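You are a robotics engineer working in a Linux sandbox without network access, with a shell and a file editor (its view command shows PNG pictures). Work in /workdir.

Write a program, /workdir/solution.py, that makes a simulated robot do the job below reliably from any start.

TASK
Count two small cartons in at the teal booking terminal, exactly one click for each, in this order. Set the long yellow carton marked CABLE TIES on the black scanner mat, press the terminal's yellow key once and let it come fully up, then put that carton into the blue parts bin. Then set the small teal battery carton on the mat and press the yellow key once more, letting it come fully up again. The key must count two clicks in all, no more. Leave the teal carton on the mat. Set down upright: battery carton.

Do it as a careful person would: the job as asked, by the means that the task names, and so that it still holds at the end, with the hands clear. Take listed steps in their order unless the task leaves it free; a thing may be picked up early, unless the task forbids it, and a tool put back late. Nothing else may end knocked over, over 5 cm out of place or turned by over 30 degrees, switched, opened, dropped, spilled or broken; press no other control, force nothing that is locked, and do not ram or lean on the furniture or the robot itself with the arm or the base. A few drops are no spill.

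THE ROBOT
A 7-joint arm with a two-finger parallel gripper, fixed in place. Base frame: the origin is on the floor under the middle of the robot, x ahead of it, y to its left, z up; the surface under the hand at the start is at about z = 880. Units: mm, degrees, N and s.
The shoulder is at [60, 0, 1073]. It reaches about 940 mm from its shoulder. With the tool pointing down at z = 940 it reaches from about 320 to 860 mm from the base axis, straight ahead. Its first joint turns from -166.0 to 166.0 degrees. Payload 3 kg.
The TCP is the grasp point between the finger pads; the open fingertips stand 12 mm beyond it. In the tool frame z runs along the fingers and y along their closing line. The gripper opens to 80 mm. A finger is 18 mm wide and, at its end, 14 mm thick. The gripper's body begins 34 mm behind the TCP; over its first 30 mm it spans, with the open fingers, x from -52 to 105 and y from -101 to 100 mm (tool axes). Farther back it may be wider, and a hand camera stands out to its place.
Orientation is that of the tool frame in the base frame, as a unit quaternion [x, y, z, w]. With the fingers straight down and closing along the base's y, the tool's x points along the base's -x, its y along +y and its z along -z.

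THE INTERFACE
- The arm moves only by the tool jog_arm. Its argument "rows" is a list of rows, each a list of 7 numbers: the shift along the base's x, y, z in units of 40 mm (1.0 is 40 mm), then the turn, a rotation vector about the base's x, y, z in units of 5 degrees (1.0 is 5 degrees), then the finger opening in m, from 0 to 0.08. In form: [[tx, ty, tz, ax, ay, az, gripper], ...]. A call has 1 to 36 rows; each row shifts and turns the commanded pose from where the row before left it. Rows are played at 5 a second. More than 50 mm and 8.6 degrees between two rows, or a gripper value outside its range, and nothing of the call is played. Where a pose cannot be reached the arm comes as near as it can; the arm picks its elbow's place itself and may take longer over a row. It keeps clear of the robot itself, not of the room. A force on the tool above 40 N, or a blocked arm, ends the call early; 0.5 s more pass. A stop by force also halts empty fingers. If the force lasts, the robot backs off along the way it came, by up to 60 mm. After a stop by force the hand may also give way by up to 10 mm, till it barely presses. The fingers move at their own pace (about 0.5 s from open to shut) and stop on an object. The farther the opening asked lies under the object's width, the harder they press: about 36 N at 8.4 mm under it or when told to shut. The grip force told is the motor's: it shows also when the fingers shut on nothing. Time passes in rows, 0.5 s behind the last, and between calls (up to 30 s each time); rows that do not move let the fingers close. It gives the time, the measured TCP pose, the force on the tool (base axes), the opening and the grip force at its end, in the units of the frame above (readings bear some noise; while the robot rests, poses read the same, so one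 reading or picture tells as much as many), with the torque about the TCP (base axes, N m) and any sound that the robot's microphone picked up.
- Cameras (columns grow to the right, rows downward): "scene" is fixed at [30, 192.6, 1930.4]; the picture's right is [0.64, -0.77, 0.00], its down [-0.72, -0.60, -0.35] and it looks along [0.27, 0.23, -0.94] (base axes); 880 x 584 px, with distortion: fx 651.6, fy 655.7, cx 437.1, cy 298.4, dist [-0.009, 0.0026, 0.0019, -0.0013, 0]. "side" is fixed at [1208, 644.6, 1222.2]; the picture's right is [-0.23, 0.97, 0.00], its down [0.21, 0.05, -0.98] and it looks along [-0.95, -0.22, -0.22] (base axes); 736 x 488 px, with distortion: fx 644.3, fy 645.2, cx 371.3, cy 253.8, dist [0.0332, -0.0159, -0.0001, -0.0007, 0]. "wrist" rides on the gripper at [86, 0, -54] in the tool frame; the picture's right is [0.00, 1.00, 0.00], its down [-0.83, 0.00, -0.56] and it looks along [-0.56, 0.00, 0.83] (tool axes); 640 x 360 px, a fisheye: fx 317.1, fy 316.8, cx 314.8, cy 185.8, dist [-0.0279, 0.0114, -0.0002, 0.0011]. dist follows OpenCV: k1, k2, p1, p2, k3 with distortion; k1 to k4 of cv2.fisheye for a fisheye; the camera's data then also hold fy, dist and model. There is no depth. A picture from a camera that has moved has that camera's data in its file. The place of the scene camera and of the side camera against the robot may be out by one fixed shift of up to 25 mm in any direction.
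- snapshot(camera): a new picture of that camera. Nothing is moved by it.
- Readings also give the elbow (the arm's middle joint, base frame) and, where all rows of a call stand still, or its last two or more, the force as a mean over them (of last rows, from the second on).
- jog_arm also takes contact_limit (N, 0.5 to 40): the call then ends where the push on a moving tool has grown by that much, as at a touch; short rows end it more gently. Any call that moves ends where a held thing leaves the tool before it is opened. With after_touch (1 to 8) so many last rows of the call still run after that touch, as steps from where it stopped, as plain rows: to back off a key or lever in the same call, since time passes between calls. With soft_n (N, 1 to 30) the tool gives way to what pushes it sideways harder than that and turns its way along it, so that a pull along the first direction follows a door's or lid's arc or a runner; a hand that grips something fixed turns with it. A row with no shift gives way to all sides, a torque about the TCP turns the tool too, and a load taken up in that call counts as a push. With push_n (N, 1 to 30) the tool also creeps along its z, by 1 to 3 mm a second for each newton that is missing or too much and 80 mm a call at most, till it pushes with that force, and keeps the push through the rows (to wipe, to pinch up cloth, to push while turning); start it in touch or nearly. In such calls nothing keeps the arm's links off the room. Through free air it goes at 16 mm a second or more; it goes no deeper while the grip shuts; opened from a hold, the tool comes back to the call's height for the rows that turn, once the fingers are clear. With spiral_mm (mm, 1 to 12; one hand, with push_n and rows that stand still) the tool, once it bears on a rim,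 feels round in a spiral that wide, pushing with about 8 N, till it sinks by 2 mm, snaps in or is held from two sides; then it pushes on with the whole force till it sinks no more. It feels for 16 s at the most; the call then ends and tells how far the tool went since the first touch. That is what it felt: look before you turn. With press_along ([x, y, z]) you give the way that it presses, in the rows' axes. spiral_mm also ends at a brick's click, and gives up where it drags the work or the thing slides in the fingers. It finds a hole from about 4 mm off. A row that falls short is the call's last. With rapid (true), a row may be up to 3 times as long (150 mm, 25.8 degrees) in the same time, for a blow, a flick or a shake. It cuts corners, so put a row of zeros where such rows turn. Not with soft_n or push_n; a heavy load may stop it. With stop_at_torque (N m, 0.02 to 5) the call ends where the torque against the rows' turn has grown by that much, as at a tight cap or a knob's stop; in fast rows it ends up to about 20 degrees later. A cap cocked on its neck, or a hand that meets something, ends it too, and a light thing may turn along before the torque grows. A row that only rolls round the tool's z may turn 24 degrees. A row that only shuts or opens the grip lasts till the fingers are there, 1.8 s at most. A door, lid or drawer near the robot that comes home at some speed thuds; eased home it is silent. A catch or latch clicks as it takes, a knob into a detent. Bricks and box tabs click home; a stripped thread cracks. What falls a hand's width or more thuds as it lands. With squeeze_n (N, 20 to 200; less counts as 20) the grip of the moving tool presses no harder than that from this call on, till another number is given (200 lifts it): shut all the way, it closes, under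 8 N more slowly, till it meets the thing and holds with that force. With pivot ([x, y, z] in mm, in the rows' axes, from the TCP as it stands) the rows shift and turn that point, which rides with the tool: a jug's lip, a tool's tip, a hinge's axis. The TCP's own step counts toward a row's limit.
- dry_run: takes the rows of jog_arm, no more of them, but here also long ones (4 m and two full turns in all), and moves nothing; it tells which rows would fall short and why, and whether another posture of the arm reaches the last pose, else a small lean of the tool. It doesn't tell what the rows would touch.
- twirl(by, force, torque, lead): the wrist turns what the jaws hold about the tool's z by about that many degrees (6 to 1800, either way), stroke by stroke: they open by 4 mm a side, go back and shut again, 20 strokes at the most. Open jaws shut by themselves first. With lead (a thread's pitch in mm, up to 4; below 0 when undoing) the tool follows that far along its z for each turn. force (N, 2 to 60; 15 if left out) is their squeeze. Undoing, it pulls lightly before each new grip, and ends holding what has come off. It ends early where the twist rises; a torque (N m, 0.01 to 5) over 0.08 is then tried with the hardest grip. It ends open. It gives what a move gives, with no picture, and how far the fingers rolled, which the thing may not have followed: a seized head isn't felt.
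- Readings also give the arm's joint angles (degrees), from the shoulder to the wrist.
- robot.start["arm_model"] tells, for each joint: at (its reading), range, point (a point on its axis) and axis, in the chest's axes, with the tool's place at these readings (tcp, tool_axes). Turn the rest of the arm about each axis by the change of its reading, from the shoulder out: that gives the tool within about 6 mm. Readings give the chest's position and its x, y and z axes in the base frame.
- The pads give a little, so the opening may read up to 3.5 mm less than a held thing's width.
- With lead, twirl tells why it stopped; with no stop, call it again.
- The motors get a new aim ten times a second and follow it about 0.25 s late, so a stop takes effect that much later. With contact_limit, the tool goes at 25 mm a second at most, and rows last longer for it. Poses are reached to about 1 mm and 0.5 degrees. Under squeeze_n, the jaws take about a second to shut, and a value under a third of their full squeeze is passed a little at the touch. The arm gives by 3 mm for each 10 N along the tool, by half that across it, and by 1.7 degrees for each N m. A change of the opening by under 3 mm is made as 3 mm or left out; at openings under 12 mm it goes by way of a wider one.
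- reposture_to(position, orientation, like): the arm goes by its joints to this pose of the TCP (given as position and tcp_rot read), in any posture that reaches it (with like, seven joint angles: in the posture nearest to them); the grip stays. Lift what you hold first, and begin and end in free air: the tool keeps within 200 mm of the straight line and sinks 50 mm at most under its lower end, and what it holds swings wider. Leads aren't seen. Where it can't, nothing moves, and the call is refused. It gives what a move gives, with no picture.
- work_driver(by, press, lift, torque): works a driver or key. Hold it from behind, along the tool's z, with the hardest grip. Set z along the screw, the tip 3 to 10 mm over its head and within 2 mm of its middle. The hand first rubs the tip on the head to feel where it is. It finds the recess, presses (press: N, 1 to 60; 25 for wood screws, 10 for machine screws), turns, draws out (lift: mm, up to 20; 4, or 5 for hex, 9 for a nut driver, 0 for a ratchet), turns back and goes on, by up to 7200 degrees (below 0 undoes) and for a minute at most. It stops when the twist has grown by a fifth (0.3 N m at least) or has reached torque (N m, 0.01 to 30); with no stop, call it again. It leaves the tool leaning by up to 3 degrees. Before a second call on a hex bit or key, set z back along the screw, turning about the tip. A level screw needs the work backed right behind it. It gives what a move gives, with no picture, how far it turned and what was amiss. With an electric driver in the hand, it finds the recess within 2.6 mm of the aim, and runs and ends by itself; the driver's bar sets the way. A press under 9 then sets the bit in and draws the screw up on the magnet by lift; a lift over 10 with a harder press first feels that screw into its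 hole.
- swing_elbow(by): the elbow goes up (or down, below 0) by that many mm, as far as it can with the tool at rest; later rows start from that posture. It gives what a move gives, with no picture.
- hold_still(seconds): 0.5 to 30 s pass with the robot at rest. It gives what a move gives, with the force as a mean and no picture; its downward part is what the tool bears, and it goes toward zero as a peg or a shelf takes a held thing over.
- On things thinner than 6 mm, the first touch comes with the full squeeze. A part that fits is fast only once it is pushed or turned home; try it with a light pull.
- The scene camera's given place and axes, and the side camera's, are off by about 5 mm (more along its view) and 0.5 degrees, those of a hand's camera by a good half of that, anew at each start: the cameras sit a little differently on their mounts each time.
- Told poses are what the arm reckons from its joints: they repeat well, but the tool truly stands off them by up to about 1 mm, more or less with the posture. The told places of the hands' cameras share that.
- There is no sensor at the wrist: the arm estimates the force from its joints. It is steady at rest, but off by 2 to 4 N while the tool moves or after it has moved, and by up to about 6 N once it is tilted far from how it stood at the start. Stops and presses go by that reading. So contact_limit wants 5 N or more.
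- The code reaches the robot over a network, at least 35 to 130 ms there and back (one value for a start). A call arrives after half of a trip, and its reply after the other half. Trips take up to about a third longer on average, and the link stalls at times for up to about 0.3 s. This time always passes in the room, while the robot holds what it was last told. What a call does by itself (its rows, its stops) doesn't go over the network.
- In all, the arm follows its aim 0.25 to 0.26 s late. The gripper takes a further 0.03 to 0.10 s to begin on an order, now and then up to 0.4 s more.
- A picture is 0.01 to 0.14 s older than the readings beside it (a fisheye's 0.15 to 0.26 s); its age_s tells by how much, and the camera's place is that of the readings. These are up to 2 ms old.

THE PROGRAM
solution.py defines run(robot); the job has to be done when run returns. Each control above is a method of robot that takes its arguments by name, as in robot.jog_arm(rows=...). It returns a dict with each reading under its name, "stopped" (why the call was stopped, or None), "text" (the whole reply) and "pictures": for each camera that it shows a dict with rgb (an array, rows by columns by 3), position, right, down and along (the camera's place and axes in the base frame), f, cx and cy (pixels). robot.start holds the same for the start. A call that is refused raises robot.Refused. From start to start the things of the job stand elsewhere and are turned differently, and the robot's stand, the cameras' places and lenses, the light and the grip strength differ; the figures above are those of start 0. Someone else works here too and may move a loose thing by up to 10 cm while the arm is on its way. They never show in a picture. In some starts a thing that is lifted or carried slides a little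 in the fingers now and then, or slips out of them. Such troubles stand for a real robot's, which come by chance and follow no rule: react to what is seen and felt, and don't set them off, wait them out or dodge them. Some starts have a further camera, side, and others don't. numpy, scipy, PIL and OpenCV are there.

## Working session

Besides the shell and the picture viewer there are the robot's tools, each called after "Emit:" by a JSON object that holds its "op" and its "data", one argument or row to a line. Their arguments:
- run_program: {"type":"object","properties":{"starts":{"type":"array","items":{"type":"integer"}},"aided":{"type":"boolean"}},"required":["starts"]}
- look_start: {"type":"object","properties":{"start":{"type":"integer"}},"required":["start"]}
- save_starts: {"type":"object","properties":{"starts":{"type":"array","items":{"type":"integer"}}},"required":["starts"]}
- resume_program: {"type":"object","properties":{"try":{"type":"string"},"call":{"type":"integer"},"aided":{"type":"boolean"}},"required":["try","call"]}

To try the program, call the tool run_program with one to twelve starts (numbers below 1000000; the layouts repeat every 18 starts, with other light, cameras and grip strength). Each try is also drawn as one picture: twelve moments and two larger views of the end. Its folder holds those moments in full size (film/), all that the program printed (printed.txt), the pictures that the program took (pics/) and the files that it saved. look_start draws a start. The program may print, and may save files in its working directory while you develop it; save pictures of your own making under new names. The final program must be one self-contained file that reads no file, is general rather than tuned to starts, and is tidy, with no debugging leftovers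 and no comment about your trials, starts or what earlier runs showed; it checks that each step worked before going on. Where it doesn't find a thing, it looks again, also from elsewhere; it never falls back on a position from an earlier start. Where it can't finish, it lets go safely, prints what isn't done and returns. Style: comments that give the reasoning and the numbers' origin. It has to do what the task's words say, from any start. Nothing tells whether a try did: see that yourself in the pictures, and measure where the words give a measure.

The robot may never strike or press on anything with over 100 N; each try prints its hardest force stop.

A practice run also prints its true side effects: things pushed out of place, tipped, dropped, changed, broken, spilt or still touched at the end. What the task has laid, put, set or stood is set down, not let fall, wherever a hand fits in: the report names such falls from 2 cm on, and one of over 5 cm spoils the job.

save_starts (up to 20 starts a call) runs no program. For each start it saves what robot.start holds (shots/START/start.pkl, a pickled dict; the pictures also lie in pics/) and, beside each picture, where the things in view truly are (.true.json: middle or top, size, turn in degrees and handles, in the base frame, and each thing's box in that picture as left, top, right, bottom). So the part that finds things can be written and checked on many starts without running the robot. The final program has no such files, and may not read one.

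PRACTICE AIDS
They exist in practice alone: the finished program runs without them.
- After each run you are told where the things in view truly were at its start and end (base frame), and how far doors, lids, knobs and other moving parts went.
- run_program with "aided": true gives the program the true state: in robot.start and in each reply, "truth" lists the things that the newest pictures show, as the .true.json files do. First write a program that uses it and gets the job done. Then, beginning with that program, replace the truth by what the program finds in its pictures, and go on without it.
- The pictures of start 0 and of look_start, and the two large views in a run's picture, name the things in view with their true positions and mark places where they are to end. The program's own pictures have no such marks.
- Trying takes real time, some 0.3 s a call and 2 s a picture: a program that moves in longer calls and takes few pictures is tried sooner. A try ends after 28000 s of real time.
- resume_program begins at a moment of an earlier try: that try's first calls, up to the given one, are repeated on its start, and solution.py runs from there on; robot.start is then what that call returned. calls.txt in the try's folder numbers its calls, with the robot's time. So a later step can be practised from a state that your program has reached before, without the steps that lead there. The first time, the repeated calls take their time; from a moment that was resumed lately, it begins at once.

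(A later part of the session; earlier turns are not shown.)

Emit:
{"op": "run_program", "data": {
  "starts": [235,245,246,247,248,249,250,251]
}}

```text
start 235: the program ran to its end; ended at 132 s after 102 calls; force stops 0; side effects: none; picture: runs/031_start235/film.png
truly, at the start (base frame, mm): cable tie box middle [89.0, 429.0, 900.0], turned -84.0 degrees; scanner mat top [320.0, 578.0, 884.0], turned 0.0 degrees; booking terminal scan key middle [90.0, 660.0, 938.0], slid to -0.0 (shut 0.0, open 3.0); parts bin middle [600.0, 540.0, 920.0], turned 180.0 degrees; battery box middle [443.0, 358.0, 907.0], turned -69.0 degrees; booking terminal power switch middle [-100.0, 667.0, 955.0], turned to 50.0 degrees (shut 0.0, open 50.0); tagged direct box middle [-100.0, 378.0, 905.0], turned 0.0 degrees; booking terminal mode dial middle [-10.0, 662.0, 947.0], turned to 0.0 degrees (shut 0.0, open 100.0); tagged network switch middle [-330.0, 398.0, 895.0], turned 5.0 degrees
truly, at the end (base frame, mm): cable tie box middle [602.0, 538.0, 933.0], turned -90.0 degrees; scanner mat top [320.0, 578.0, 884.0], turned 0.0 degrees; booking terminal scan key middle [90.0, 660.0, 938.0], slid to -0.0 (shut 0.0, open 3.0); parts bin middle [600.0, 540.0, 920.0], turned 180.0 degrees; battery box middle [320.0, 528.0, 911.0], turned -119.0 degrees; tagged direct box middle [-100.0, 378.0, 905.0], turned 0.0 degrees; booking terminal mode dial middle [-10.0, 662.0, 947.0], turned to 0.0 degrees (shut 0.0, open 100.0); booking terminal power switch middle [-100.0, 667.0, 955.0], turned to 50.0 degrees (shut 0.0, open 50.0)
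truly, parts that move: booking terminal scan key slides from 0 (shut) to 3 (open) mm: -0 at the start, -0 to 3 on the way, -0 at the end; booking terminal power switch turns from 0 (shut) to 50 (open) degrees: 50 at the start, 50 to 50 on the way, 50 at the end; booking terminal mode dial turns from 0 (shut) to 100 (open) degrees: 0 at the start, 0 to 0 on the way, 0 at the end
Counted in with one click: the CABLE TIES carton.
Counted in with one click: the battery carton.

start 245: the program ran to its end; ended at 135 s after 103 calls; force stops 0; side effects: none; picture: runs/031_start245/film.png
truly, at the start (base frame, mm): cable tie box middle [216.0, 772.0, 900.0], turned -2.0 degrees; scanner mat top [423.0, 607.0, 884.0], turned -45.0 degrees; booking terminal scan key middle [318.0, 827.0, 938.0], slid to -0.0 (shut 0.0, open 3.0); parts bin middle [594.0, 382.0, 920.0], turned 135.0 degrees; battery box middle [169.0, 493.0, 907.0], turned -42.0 degrees
truly, at the end (base frame, mm): cable tie box middle [595.0, 378.0, 933.0], turned -135.0 degrees; scanner mat top [423.0, 607.0, 884.0], turned -45.0 degrees; booking terminal scan key middle [318.0, 827.0, 938.0], slid to -0.0 (shut 0.0, open 3.0); parts bin middle [594.0, 382.0, 920.0], turned 135.0 degrees; battery box middle [387.0, 570.0, 911.0], turned -120.0 degrees; marker pen middle [402.0, 288.0, 889.0], turned 25.0 degrees
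truly, parts that move: booking terminal scan key slides from 0 (shut) to 3 (open) mm: -0 at the start, -0 to 3 on the way, -0 at the end; booking terminal mode dial turns from 0 (shut) to 100 (open) degrees: 0 at the start, 0 to 0 on the way, 0 at the end; booking terminal power switch turns from 0 (shut) to 50 (open) degrees: 50 at the start, 50 to 50 on the way, 50 at the end
Not done as asked: the key clicked 2 times for the CABLE TIES carton.
Counted in with one click: the battery carton.

start 246: the program ran to its end; ended at 140 s after 102 calls; force stops 0; side effects: none; picture: runs/031_start246/film.png
truly, at the start (base frame, mm): cable tie box middle [122.0, 474.0, 900.0], turned -51.0 degrees; scanner mat top [420.0, 578.0, 884.0], turned 0.0 degrees; booking terminal scan key middle [190.0, 660.0, 938.0], slid to -0.0 (shut 0.0, open 3.0); parts bin middle [700.0, 540.0, 920.0], turned 180.0 degrees; battery box middle [269.0, 310.0, 907.0], turned -71.0 degrees
truly, at the end (base frame, mm): cable tie box middle [700.0, 531.0, 933.0], turned -90.0 degrees; scanner mat top [420.0, 578.0, 884.0], turned 0.0 degrees; booking terminal scan key middle [190.0, 660.0, 938.0], slid to -0.0 (shut 0.0, open 3.0); parts bin middle [700.0, 540.0, 920.0], turned 180.0 degrees; battery box middle [420.0, 528.0, 911.0], turned -120.0 degrees; tagged direct box middle [0.0, 378.0, 905.0], turned 0.0 degrees; booking terminal mode dial middle [90.0, 662.0, 947.0], turned to 0.0 degrees (shut 0.0, open 100.0); booking terminal power switch middle [0.0, 667.0, 955.0], turned to 50.0 degrees (shut 0.0, open 50.0)
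truly, parts that move: booking terminal scan key slides from 0 (shut) to 3 (open) mm: -0 at the start, -0 to 3 on the way, -0 at the end; booking terminal mode dial turns from 0 (shut) to 100 (open) degrees: 0 at the start, 0 to 0 on the way, 0 at the end; booking terminal power switch turns from 0 (shut) to 50 (open) degrees: 50 at the start, 50 to 50 on the way, 50 at the end
Counted in with one click: the CABLE TIES carton.
Counted in with one click: the battery carton.

start 247: the program ran to its end; ended at 138 s after 101 calls; force stops 0; side effects: none; picture: runs/031_start247/film.png
truly, at the start (base frame, mm): cable tie box middle [587.0, -116.0, 900.0], turned 35.0 degrees; scanner mat top [678.0, -320.0, 884.0], turned -90.0 degrees; booking terminal scan key middle [760.0, -90.0, 938.0], slid to -0.0 (shut 0.0, open 3.0); parts bin middle [640.0, -600.0, 920.0], turned 90.0 degrees; battery box middle [402.0, -300.0, 907.0], turned 129.0 degrees
truly, at the end (base frame, mm): cable tie box middle [620.0, -599.0, 933.0], turned 1.0 degrees; scanner mat top [678.0, -320.0, 884.0], turned -90.0 degrees; booking terminal scan key middle [760.0, -90.0, 938.0], slid to -0.0 (shut 0.0, open 3.0); parts bin middle [640.0, -600.0, 920.0], turned 90.0 degrees; battery box middle [629.0, -320.0, 911.0], turned 150.0 degrees; tagged direct box middle [478.0, 100.0, 905.0], turned -90.0 degrees; booking terminal mode dial middle [762.0, 10.0, 947.0], turned to 0.0 degrees (shut 0.0, open 100.0)
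truly, parts that move: booking terminal scan key slides from 0 (shut) to 3 (open) mm: -0 at the start, -0 to 3 on the way, -0 at the end; booking terminal mode dial turns from 0 (shut) to 100 (open) degrees: 0 at the start, 0 to 0 on the way, 0 at the end; booking terminal power switch turns from 0 (shut) to 50 (open) degrees: 50 at the start, 50 to 50 on the way, 50 at the end
Counted in with one click: the CABLE TIES carton.
Counted in with one click: the battery carton.

start 248: the program ran to its end; ended at 131 s after 102 calls; force stops 0; side effects: none; picture: runs/031_start248/film.png
truly, at the start (base frame, mm): cable tie box middle [119.0, 504.0, 900.0], turned -76.0 degrees; scanner mat top [320.0, 678.0, 884.0], turned 0.0 degrees; booking terminal scan key middle [90.0, 760.0, 938.0], slid to -0.0 (shut 0.0, open 3.0); parts bin middle [600.0, 640.0, 920.0], turned 180.0 degrees; battery box middle [311.0, 400.0, 907.0], turned 157.0 degrees; tagged direct box middle [-100.0, 478.0, 905.0], turned 0.0 degrees; marker pen middle [530.0, 438.0, 889.0], turned 70.0 degrees
truly, at the end (base frame, mm): cable tie box middle [601.0, 624.0, 933.0], turned -96.0 degrees; scanner mat top [320.0, 678.0, 884.0], turned 0.0 degrees; booking terminal scan key middle [90.0, 760.0, 938.0], slid to -0.0 (shut 0.0, open 3.0); parts bin middle [600.0, 640.0, 920.0], turned 180.0 degrees; battery box middle [319.0, 628.0, 911.0], turned 60.0 degrees; tagged direct box middle [-100.0, 478.0, 905.0], turned 0.0 degrees
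truly, parts that move: booking terminal scan key slides from 0 (shut) to 3 (open) mm: -0 at the start, -0 to 3 on the way, -0 at the end; booking terminal mode dial turns from 0 (shut) to 100 (open) degrees: 0 at the start, 0 to 0 on the way, 0 at the end; booking terminal power switch turns from 0 (shut) to 50 (open) degrees: 50 at the start, 50 to 50 on the way, 50 at the end
Counted in with one click: the CABLE TIES carton.
Counted in with one click: the battery carton.

start 249: the program ran to its end; ended at 150 s after 113 calls; force stops 0; side effects: none; picture: runs/031_start249/film.png
truly, at the start (base frame, mm): cable tie box middle [459.0, -88.0, 900.0], turned -138.0 degrees; scanner mat top [628.0, -320.0, 884.0], turned -90.0 degrees; booking terminal scan key middle [710.0, -90.0, 938.0], slid to -0.0 (shut 0.0, open 3.0); parts bin middle [590.0, -600.0, 920.0], turned 90.0 degrees; battery box middle [339.0, -153.0, 907.0], turned 58.0 degrees; marker pen middle [388.0, -530.0, 889.0], turned -20.0 degrees
truly, at the end (base frame, mm): cable tie box middle [585.0, -600.0, 933.0], turned -180.0 degrees; scanner mat top [628.0, -320.0, 884.0], turned -90.0 degrees; booking terminal scan key middle [710.0, -90.0, 938.0], slid to -0.0 (shut 0.0, open 3.0); parts bin middle [590.0, -600.0, 920.0], turned 90.0 degrees; battery box middle [578.0, -349.0, 911.0], turned -45.0 degrees; tagged direct box middle [428.0, 100.0, 905.0], turned -90.0 degrees; booking terminal mode dial middle [712.0, 10.0, 947.0], turned to 0.0 degrees (shut 0.0, open 100.0); booking terminal power switch middle [717.0, 100.0, 955.0], turned to 50.0 degrees (shut 0.0, open 50.0)
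truly, parts that move: booking terminal scan key slides from 0 (shut) to 3 (open) mm: -0 at the start, -0 to 3 on the way, -0 at the end; booking terminal mode dial turns from 0 (shut) to 100 (open) degrees: 0 at the start, 0 to 0 on the way, 0 at the end; booking terminal power switch turns from 0 (shut) to 50 (open) degrees: 50 at the start, 50 to 50 on the way, 50 at the end
Hindered: the CABLE TIES carton is not where it was.
Counted in with one click: the CABLE TIES carton.
Counted in with one click: the battery carton.

start 250: the program ran to its end; ended at 137 s after 107 calls; force stops 0; side effects: none; picture: runs/031_start250/film.png
truly, at the start (base frame, mm): cable tie box middle [164.0, 656.0, 900.0], turned -54.0 degrees; scanner mat top [370.0, 678.0, 884.0], turned 0.0 degrees; booking terminal scan key middle [140.0, 760.0, 938.0], slid to -0.0 (shut 0.0, open 3.0); parts bin middle [650.0, 640.0, 920.0], turned 180.0 degrees; battery box middle [460.0, 504.0, 907.0], turned -12.0 degrees; tagged direct box middle [-50.0, 478.0, 905.0], turned 0.0 degrees; tagged network switch middle [-280.0, 498.0, 895.0], turned 5.0 degrees; booking terminal power switch middle [-50.0, 767.0, 955.0], turned to 50.0 degrees (shut 0.0, open 50.0); booking terminal mode dial middle [40.0, 762.0, 947.0], turned to 0.0 degrees (shut 0.0, open 100.0)
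truly, at the end (base frame, mm): cable tie box middle [649.0, 633.0, 933.0], turned -104.0 degrees; scanner mat top [370.0, 678.0, 884.0], turned 0.0 degrees; booking terminal scan key middle [140.0, 760.0, 938.0], slid to -0.0 (shut 0.0, open 3.0); parts bin middle [650.0, 640.0, 920.0], turned 180.0 degrees; battery box middle [368.0, 627.0, 911.0], turned 60.0 degrees; tagged direct box middle [-50.0, 478.0, 905.0], turned 0.0 degrees
truly, parts that move: booking terminal scan key slides from 0 (shut) to 3 (open) mm: -0 at the start, -0 to 3 on the way, -0 at the end; booking terminal power switch turns from 0 (shut) to 50 (open) degrees: 50 at the start, 50 to 50 on the way, 50 at the end; booking terminal mode dial turns from 0 (shut) to 100 (open) degrees: 0 at the start, 0 to 0 on the way, 0 at the end
Counted in with one click: the CABLE TIES carton.
Counted in with one click: the battery carton.

start 251: the program ran to its end; ended at 131 s after 121 calls; force stops 0; side effects: none; picture: runs/031_start251/film.png
truly, at the start (base frame, mm): cable tie box middle [151.0, 638.0, 900.0], turned -168.0 degrees; scanner mat top [420.0, 678.0, 884.0], turned 0.0 degrees; booking terminal scan key middle [190.0, 760.0, 938.0], slid to -0.0 (shut 0.0, open 3.0); parts bin middle [700.0, 640.0, 920.0], turned 180.0 degrees; battery box middle [220.0, 531.0, 907.0], turned -118.0 degrees
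truly, at the end (base frame, mm): cable tie box middle [712.0, 604.0, 957.0], turned -105.0 degrees; scanner mat top [420.0, 678.0, 884.0], turned 0.0 degrees; booking terminal scan key middle [190.0, 760.0, 938.0], slid to -0.0 (shut 0.0, open 3.0); parts bin middle [703.0, 629.0, 920.0], turned 176.0 degrees; battery box middle [220.0, 531.0, 907.0], turned -118.0 degrees; tagged direct box middle [0.0, 478.0, 905.0], turned 0.0 degrees
truly, parts that move: booking terminal scan key slides from 0 (shut) to 3 (open) mm: -0 at the start, -0 to 2.6 on the way, -0 at the end; booking terminal mode dial turns from 0 (shut) to 100 (open) degrees: 0 at the start, 0 to 0 on the way, 0 at the end; booking terminal power switch turns from 0 (shut) to 50 (open) degrees: 50 at the start, 50 to 50 on the way, 50 at the end
Hindered: the carton met something on its way down.
Hindered: no clear way onto the mat.
Hindered: the CABLE TIES carton cannot be made out.
Hindered: no clear way to look from.
Hindered: no clear way to look from.
Hindered: no clear way to look from.
Hindered: no clear way to look from.
Hindered: no clear way to look from.
Hindered: no clear way to look from.
Hindered: no clear way to look from.
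Hindered: no clear way to look from.
Hindered: no clear way to look from.
Given up: 12 tries have failed.  Not done: put the CABLE TIES carton into the bin; set the battery carton on the mat; count the battery carton in; take the hand clear.
```

```bash
cd /workdir; ls; ls runs | tail -20; wc -l src/*.py; cat runs/031_start251/dev.txt | cut -c1-220 | tail -150
```

```text
dev
pics
runs
shots
solution.py
src
start0
v
025_start239
025_start240
025_start241
025_start242
025_start243
025_start244
025_start245
026_start235
027_start123
028_start123
029_start123
030_start123
031_start235
031_start245
031_start246
031_start247
031_start248
031_start249
031_start250
031_start251
  246 src/a_geom.py
  311 src/b_see.py
  279 src/c_move.py
  640 src/d_job.py
   67 src/z_dev.py
 1543 total
   0.0 find radi #0 ('mat', 0) s0.76 [422.6, 678.1, 884.0] [-0.1, 0.0, 0.0]
   0.0 find radi #0 ('terminal', 0) s0.79 [183.6, 764.1, 942.0] [1.0, 0.0, 0.0]
   5.0 jog n17  -> [158.0, 367.4, 1199.9] err0.3 F[0.3, -1.5, 0.1] w80.0 g0.1 q[64, -36, 9, 135, 5, 76, -5]  
   5.0 find fish #1 ('mat', 0) s0.84 [421.3, 674.1, 884.0] [-179.9, 0.0, 0.0]
   5.0 find fish #1 ('terminal', 0) s0.85 [191.2, 750.5, 942.0] [0.9, 0.0, 0.0]
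   5.0 choose to look from: [466.0, 536.0, 1104.0] [297.0, 0.0, 0.0] tw-64 sp631
   9.6 jog n16  -> [466.1, 534.8, 1103.6] err1.2 F[-0.8, -1.1, -0.6] w80.0 g0.1 q[58, 22, -6, 84, 2, 74, -66]  
   9.6 choose to look from: [280.0, 607.0, 1079.0] [187.0, 12.0, 0.0] tw63 sp576
  13.9 jog n17  -> [280.4, 607.3, 1078.9] err0.5 F[2.2, 0.8, -0.6] w80.0 g0.2 q[80, 14, -9, 100, -10, 61, 70]  
  13.9 find radi #3 ('bin', 0) s0.81 [706.4, 637.6, 960.0] [-0.6, 0.0, 0.0]
  13.9 find radi #3 ('ties', 0) s1.00 [143.5, 637.3, 920.0] [12.4, 0.0, 0.0]
  13.9 find radi #3 ('cells', 0) s0.89 [213.8, 528.3, 934.0] [61.4, 0.0, 0.0]
  13.9 find radi #3 ('device', 0) s0.89 [-9.7, 474.0, 930.0] [-0.0, 0.0, 0.0]
  13.9 survey mount [-4.2, -0.8, -2.9] [-0.2, 0.1, -0.5] mat [419.2, 678.8, 884.0] [0.4, 0.0, 0.0] term [187.9, 757.1, 942.0] [0.3, 0.0, 0.0] scene [ 0.4 -3.1  0. ]
  13.9 choose to look from: [129.0, 634.0, 1015.0] [192.0, 0.0, 0.0] tw71 sp570
  18.5 jog n8  -> [129.1, 633.6, 1014.4] err1.2 F[0.9, -0.6, 1.8] w80.0 g0.0 q[87, 18, -3, 102, 1, 60, 71]  
  18.5 find fish #4 ('ties', 0) s0.97 [152.3, 639.0, 920.0] [-167.8, 0.0, 0.0]
  18.5 choose to grip the CABLE TIES carton: [167.0, 642.0, 910.0] [192.0, 0.0, 0.0] tw68 sp565
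  20.9 jog n4  -> [167.2, 642.5, 952.2] err0.5 F[0.5, 0.7, 1.2] w80.0 g0.1 q[84, 25, -4, 102, 2, 53, 68]  
  20.9   confirm #5 ('ties', 0) s0.96 [152.8, 638.9, 920.0] [-167.7, 0.0, 0.0] gap 0.5
  23.3 jog n3 {'contact_limit': 7} -> [167.3, 642.0, 910.0] err0.3 F[-0.9, 0.0, 1.8] w80.0 g0.0 q[85, 28, -5, 104, 3, 48, 66]  
  25.4 jog n1 {'squeeze_n': 20} -> [167.4, 642.0, 910.1] err0.1 F[-1.3, -0.5, 2.1] w49.5 g18.9 q[85, 28, -5, 104, 3, 48, 66]  
  25.4   take_over #6 ('ties', 0) s0.84 [151.3, 638.5, 920.0] [-167.8, 0.0, 0.0] gap 1.5
  25.4 take_over load [16.5, 0.0, -9.9] [0.0, -0.1, -179.8]
  26.7 jog n3  -> [167.3, 641.9, 941.8] err0.3 F[0.3, 0.2, -2.3] w49.5 g18.2 q[85, 26, -5, 103, 3, 51, 66]  
  26.7 find radi #7 ('cells', 0) s0.89 [213.7, 528.2, 934.0] [61.4, 0.0, 0.0]
  26.7 find radi #7 ('bin', 0) s0.80 [706.6, 631.1, 960.0] [-179.8, 0.0, 0.0]
  26.7 choose onto the mat: [428.0, 643.0, 914.0] [240.0, -0.0, -0.0] tw-0 sp655
  31.4 jog n12  -> [428.0, 643.3, 946.5] err0.6 F[-0.9, -0.7, -1.3] w49.5 g18.5 q[60, 42, 1, 75, 0, 63, 0]  
  31.4   print s0.96 moved [0.0, 0.0, 1.0] [0.0, 1.3, 0.0]
  31.4 check_load False #8 ('ties', 0) s1.00 [419.9, 629.0, 956.4] [-119.7, 0.1, -0.2]
  36.0 jog n14 {'contact_limit': 7} -> [427.9, 643.3, 913.8] err5.7 F[-1.0, 0.8, 1.4] w49.5 g19.3 q[61, 44, -1, 76, 1, 60, -1]  stopped in row 13: the force on the tool changed by as much as was ask
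  37.0 jog n1 {'squeeze_n': 20} -> [427.9, 643.3, 913.9] err0.1 F[-0.7, 1.0, 1.4] w70.6 g0.1 q[61, 44, -1, 76, 1, 60, -1]  
  38.2 jog n3  -> [427.9, 642.4, 956.0] err0.9 F[-1.1, -0.1, -1.0] w70.6 g0.0 q[61, 41, -1, 74, 0, 64, -1]  
  38.2 choose to look from: [394.0, 584.0, 1005.0] [240.0, 24.0, 0.0] tw0 sp515
  40.0 jog n5  -> [393.6, 584.4, 1004.5] err1.0 F[-0.2, -0.4, 1.3] w70.6 g0.1 q[61, 16, 0, 116, 1, 24, 0]  
  40.0 find fish #9 ('ties', 0) s1.00 [419.0, 629.3, 924.0] [61.0, 0.0, 0.0]
  44.1 jog n1 {'squeeze_n': 20} -> [393.7, 584.5, 1004.3] err0.2 F[-0.2, -0.4, 1.4] w0.0 g15.8 q[61, 16, 0, 116, 1, 24, 0]  
  44.1 choose to the key: [177.0, 755.0, 963.0] [270.0, 32.0, -12.0] tw-9 sp589
  47.3 jog n12  -> [176.8, 734.1, 1019.9] err0.6 F[1.2, -1.0, 1.5] w0.0 g15.1 q[59, 28, 24, 101, 18, 25, -31]  
  47.3 find radi #10 ('ties', 0) s0.96 [419.1, 627.1, 924.0] [60.5, 0.0, 0.0]
  47.3   measure_key #11 ('terminal', 0) s0.80 [190.0, 755.7, 942.0] [0.4, 0.0, 0.0] gap 2.6
  47.3 choose to the key: [178.0, 755.0, 963.0] [270.0, 33.0, -12.0] tw-9 sp589
  49.8 jog n4  -> [178.3, 755.5, 963.6] err0.4 F[-0.6, -0.9, 0.8] w0.0 g15.9 q[60, 36, 24, 96, 16, 22, -32]  
  52.0 jog n8  -> [178.5, 758.9, 955.0] err1.8 F[0.6, -0.8, 5.0] w0.0 g15.5 q[60, 38, 23, 96, 16, 22, -32] click 
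  52.9 jog n1  -> [178.7, 749.9, 975.7] err2.7 F[0.5, -0.1, 1.8] w0.0 g15.6 q[59, 34, 24, 98, 16, 23, -32]  
  54.1 jog n3  -> [176.3, 734.3, 1020.6] err0.9 F[-0.3, 0.1, 0.5] w0.0 g16.2 q[58, 28, 25, 101, 17, 25, -30]  
  54.1 choose to look from: [633.0, 559.0, 1073.0] [224.0, 24.0, 0.0] tw0 sp654
  59.3 jog n22  -> [633.5, 559.5, 1073.5] err1.1 F[-1.8, -0.8, 0.0] w0.0 g15.6 q[47, 35, -4, 76, 3, 45, -2]  
  59.3 find fish #12 ('bin', 0) s0.82 [699.3, 641.1, 960.0] [0.4, 0.0, 0.0]
  61.0 jog n1 {'squeeze_n': 20} -> [633.2, 559.7, 1073.8] err0.5 F[-1.7, -0.7, 0.2] w80.0 g0.0 q[47, 35, -4, 76, 3, 45, -2]  
  61.0 choose to look from: [394.0, 584.0, 1005.0] [241.0, 24.0, 0.0] tw-1 sp515
  64.2 jog n12  -> [393.8, 584.0, 1005.7] err0.8 F[0.3, -0.5, 1.3] w80.0 g0.1 q[59, 16, 1, 116, 0, 24, -1]  
  64.2 find fish #13 ('ties', 0) s0.97 [419.8, 629.4, 924.0] [60.9, 0.0, 0.0]
  64.2 choose to grip the CABLE TIES carton: [413.0, 616.0, 919.0] [241.0, 35.0, 0.0] tw-1 sp520
  67.4 jog n4  -> [412.7, 616.0, 958.5] err0.6 F[-0.1, -0.6, 0.1] w80.0 g0.1 q[59, 26, 1, 115, 0, 4, -1]  
  67.4   confirm #14 ('ties', 0) s0.83 [420.7, 631.0, 924.0] [61.8, 0.0, 0.0] gap 1.8
  69.8 jog n3 {'contact_limit': 7} -> [413.3, 618.4, 918.8] err0.7 F[-1.2, -0.9, 1.1] w80.0 g0.1 q[58, 31, 3, 114, -1, 0, -2]  
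  72.0 jog n1 {'squeeze_n': 20} -> [413.5, 618.1, 918.9] err0.4 F[-1.4, -0.1, 0.7] w49.5 g18.6 q[57, 31, 3, 114, -1, 0, -2]  
  72.0   take_over #15 ('ties', 0) s0.30 [420.0, 630.2, 924.0] [61.9, 0.0, 0.0] gap 1.1
  72.0 take_over load [-15.1, -0.0, 4.3] [180.0, -34.9, -180.0]
  73.4 jog n3  -> [413.4, 618.0, 950.8] err0.2 F[-0.2, 0.5, -1.8] w49.5 g18.6 q[57, 27, 3, 114, -1, 4, -2]  
  73.4 find radi cells None
  73.4 find radi #16 ('bin', 0) s0.81 [706.8, 631.1, 960.0] [-179.9, 0.0, 0.0]
  73.4 choose into the bin: [709.0, 601.0, 952.0] [256.0, 35.0, 0.0] tw-33 sp710
  77.4 jog n14  -> [709.6, 601.4, 1004.5] err0.6 F[-0.8, 0.7, -0.6] w49.5 g18.3 q[30, 64, 23, 42, 1, 48, -41]  
  77.4   print s0.89 moved [0.0, 0.0, 0.0] [0.0, 0.0, 0.0]
  77.4 check_load False #17 ('ties', 0) s1.00 [713.2, 615.7, 1009.6] [75.9, -0.1, 0.2]
  77.4   check_bin #17 ('bin', 0) s0.36 [696.8, 623.1, 960.0] [179.3, 0.0, 0.0] gap 12.8
  77.4 find fish bin None
  77.4 choose into the bin: [709.0, 601.0, 952.0] [256.0, 35.0, 0.0] tw-33 sp710
  79.5 jog n2  -> [709.7, 601.3, 1005.4] err0.6 F[-0.7, 0.6, -1.1] w49.5 g17.7 q[30, 64, 23, 42, 1, 48, -41]  
  80.9 jog n13 {'contact_limit': 7} -> [709.3, 601.5, 995.0] err46.1 F[0.5, 0.7, 2.3] w49.5 g18.3 q[30, 64, 23, 43, 1, 47, -41]  stopped in row 2: the force on the tool changed by as much as was aske
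  82.7 jog n12 {'contact_limit': 7} -> [709.1, 601.5, 979.4] err30.5 F[0.9, 0.7, 4.6] w49.5 g17.9 q[30, 65, 23, 44, 1, 46, -42]  stopped in row 3: the force on the tool changed by as much as was aske
  84.0 jog n3  -> [709.1, 600.3, 1004.1] err1.2 F[-0.3, 1.3, 0.6] w49.5 g17.8 q[30, 64, 23, 42, 1, 49, -41]  
  84.0   print s0.67 moved [-8.9, 0.0, -11.0] [0.0, 9.3, -0.0]
  84.0 check_load True #18 ('ties', 0) s1.00 [713.1, 616.3, 1020.7] [76.1, 9.6, 0.2]
Hindered: the carton met something on its way down.
  84.0 find radi #19 ('cells', 0) s0.89 [213.8, 528.2, 934.0] [61.1, 0.0, 0.0]
  84.0 find radi bin None
  88.7 jog n18 {'contact_limit': 7} -> [709.5, 600.9, 979.5] err73.4 F[0.5, 1.2, 3.7] w49.5 g18.4 q[30, 65, 23, 43, 1, 46, -41]  stopped in row 3: the force on the tool changed by as much as was aske
  89.9 jog n16 {'contact_limit': 7} -> [709.3, 600.5, 979.2] err73.1 F[0.0, 0.5, 4.6] w49.5 g18.4 q[30, 64, 23, 44, 1, 46, -41]  stopped in row 1: the force on the tool changed by as much as was aske
  90.9 jog n1 {'squeeze_n': 20} -> [709.4, 600.2, 979.5] err0.4 F[0.2, -0.7, 3.2] w69.4 g0.1 q[30, 64, 24, 45, 1, 45, -42]  
  92.3 jog n4  -> [709.2, 600.8, 1039.1] err1.2 F[-1.5, -0.8, 1.0] w69.4 g0.1 q[31, 64, 23, 37, 1, 53, -40]  
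Hindered: no clear way onto the mat.
  92.3 choose to look from: [633.0, 559.0, 1073.0] [224.0, 24.0, 0.0] tw-0 sp654
  94.3 jog n6  -> [633.3, 558.2, 1073.7] err1.2 F[0.1, -0.3, 0.5] w69.4 g0.1 q[38, 35, 8, 76, -6, 45, 3]  
  94.3 find fish #20 ('bin', 0) s0.73 [702.3, 630.1, 960.0] [-3.1, 0.0, 0.0]
  94.3 choose to look from: [697.0, 527.0, 1073.0] [267.0, 24.0, 0.0] tw-47 sp707
  97.2 jog n8  -> [696.0, 527.0, 1072.6] err0.7 F[-0.2, 0.6, 1.3] w69.4 g0.0 q[25, 52, 22, 48, 1, 67, -50]  
  98.1 elbow -18->-18 tcp moved 0.3
  98.1 in_bin False
  99.7 jog n1 {'squeeze_n': 20} -> [696.1, 527.1, 1072.9] err0.0 F[-0.4, 0.5, 1.4] w80.0 g0.0 q[25, 52, 22, 48, 1, 67, -50]  
  99.7 choose to look from: [634.0, 615.0, 1044.0] [191.0, 24.0, 0.0] tw36 sp704
 103.0 jog n12  -> [634.2, 615.4, 1044.2] err0.5 F[0.5, -0.9, 1.8] w80.0 g0.1 q[52, 52, -6, 50, -12, 60, 43]  
 103.0 find fish ties None
 103.0 find fish #24 ('ties', 1) s0.57 [857.2, 577.7, 930.0] [-41.6, 0.0, 0.0]
 103.0 choose to look from: [726.0, 552.0, 1022.0] [191.0, 36.0, 0.0] tw29 sp688
 105.8 jog n6  -> [726.3, 552.1, 1021.9] err0.9 F[-0.5, 0.3, 1.0] w80.0 g0.1 q[48, 51, -10, 60, -17, 40, 43]  
 105.8 find fish #25 ('ties', 1) s0.59 [878.8, 611.6, 930.0] [22.2, 0.0, 0.0]
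 105.8 choose to look from: [701.0, 577.0, 1040.0] [191.0, 36.0, 0.0] tw31 sp690
 107.9 jog n3  -> [701.1, 577.7, 1039.7] err0.4 F[0.1, 1.1, -0.9] w80.0 g0.2 q[51, 50, -11, 59, -18, 43, 45]  
 107.9 find fish #26 ('ties', 0) s0.67 [903.2, 577.6, 920.0] [10.3, 0.0, 0.0]
 107.9 choose to look from: [725.0, 543.0, 1030.0] [191.0, 36.0, 0.0] tw28 sp683
 109.7 jog n3  -> [724.9, 543.1, 1029.5] err0.7 F[-0.2, 1.5, 2.5] w80.0 g0.1 q[48, 48, -10, 64, -17, 38, 43]  
 109.7 find fish #27 ('ties', 0) s0.66 [933.1, 693.4, 920.0] [163.8, 0.0, 0.0]
Hindered: the CABLE TIES carton cannot be made out.
 109.7 choose to look from: [629.0, 558.0, 1073.0] [224.0, 24.0, 0.0] tw0 sp650
 112.5 jog n7  -> [628.1, 557.5, 1073.4] err0.7 F[0.9, 0.4, 0.0] w80.0 g0.0 q[37, 34, 10, 78, -7, 44, 4]  
 112.5 find fish #28 ('bin', 0) s0.73 [702.1, 629.9, 960.0] [-3.3, 0.0, 0.0]
Hindered: no clear way to look from.
 112.5 choose to look from: [628.0, 558.0, 1073.0] [224.0, 24.0, 0.0] tw0 sp650
 113.9 jog n2  -> [628.3, 557.8, 1071.8] err1.2 F[0.0, 0.1, 2.1] w80.0 g0.0 q[38, 34, 9, 78, -8, 45, 4]  
 113.9 find fish #29 ('bin', 0) s0.73 [702.3, 629.8, 960.0] [-3.3, 0.0, 0.0]
Hindered: no clear way to look from.
 113.9 choose to look from: [629.0, 558.0, 1073.0] [224.0, 24.0, 0.0] tw-0 sp650
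 115.4 jog n2  -> [629.5, 557.4, 1073.2] err1.0 F[-1.2, -0.5, 1.2] w80.0 g0.0 q[37, 34, 10, 78, -7, 44, 3]  
 115.4 find fish #30 ('bin', 0) s0.67 [702.0, 630.1, 960.0] [-3.3, 0.0, 0.0]
Hindered: no clear way to look from.
 115.4 choose to look from: [628.0, 558.0, 1073.0] [224.0, 24.0, 0.0] tw0 sp650
 116.8 jog n2  -> [628.0, 557.9, 1073.1] err0.4 F[0.2, -0.5, 1.9] w80.0 g0.1 q[38, 34, 9, 78, -8, 45, 4]  
 116.8 find fish #31 ('bin', 0) s0.67 [702.6, 629.6, 960.0] [-3.2, 0.0, 0.0]
Hindered: no clear way to look from.
 116.8 choose to look from: [629.0, 557.0, 1073.0] [224.0, 24.0, 0.0] tw0 sp650
 118.3 jog n2  -> [628.7, 557.1, 1073.3] err0.5 F[-0.2, 0.5, 1.5] w80.0 g0.1 q[37, 34, 10, 78, -7, 45, 4]  
 118.3 find fish #32 ('bin', 0) s0.70 [702.0, 629.8, 960.0] [-3.2, 0.0, 0.0]
Hindered: no clear way to look from.
 118.3 choose to look from: [628.0, 557.0, 1073.0] [224.0, 24.0, 0.0] tw0 sp650
 119.7 jog n2  -> [628.6, 557.2, 1073.2] err0.5 F[0.5, -1.0, 1.9] w80.0 g0.0 q[37, 34, 10, 78, -7, 44, 3]  
 119.7 find fish #33 ('bin', 0) s0.71 [702.0, 629.7, 960.0] [-3.3, 0.0, 0.0]
Hindered: no clear way to look from.
 119.7 choose to look from: [628.0, 557.0, 1073.0] [224.0, 24.0, 0.0] tw0 sp650
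 121.2 jog n2  -> [628.2, 558.0, 1073.2] err0.7 F[0.2, -0.4, 1.5] w80.0 g0.0 q[38, 34, 9, 78, -8, 45, 4]  
 121.2 find fish #34 ('bin', 0) s0.69 [702.0, 629.8, 960.0] [-3.2, 0.0, 0.0]
Hindered: no clear way to look from.
 121.2 choose to look from: [628.0, 558.0, 1073.0] [224.0, 24.0, 0.0] tw-0 sp650
 122.7 jog n2  -> [628.2, 558.0, 1073.2] err0.5 F[0.2, -0.4, 1.7] w80.0 g0.1 q[38, 34, 9, 78, -8, 45, 4]  
 122.7 find fish #35 ('bin', 0) s0.69 [702.1, 629.8, 960.0] [-3.3, 0.0, 0.0]
Hindered: no clear way to look from.
 122.7 choose to look from: [628.0, 557.0, 1073.0] [224.0, 24.0, 0.0] tw0 sp650
 124.1 jog n2  -> [628.2, 556.8, 1072.5] err0.8 F[-0.3, 0.5, 0.1] w80.0 g0.0 q[37, 34, 10, 78, -7, 44, 3]  
 124.1 find fish #36 ('bin', 0) s0.70 [702.1, 629.9, 960.0] [-3.2, 0.0, 0.0]
Hindered: no clear way to look from.
 129.6 jog n22  -> [156.9, 367.3, 1200.4] err1.1 F[0.2, 0.1, 0.5] w80.0 g0.1 q[49, -38, 20, 134, 13, 78, -12]  
 130.7 elbow 17->10 tcp moved 0.5
Given up: 12 tries have failed.  Not done: put the CABLE TIES carton into the bin; set the battery carton on the mat; count the battery carton in; take the hand clear.
```

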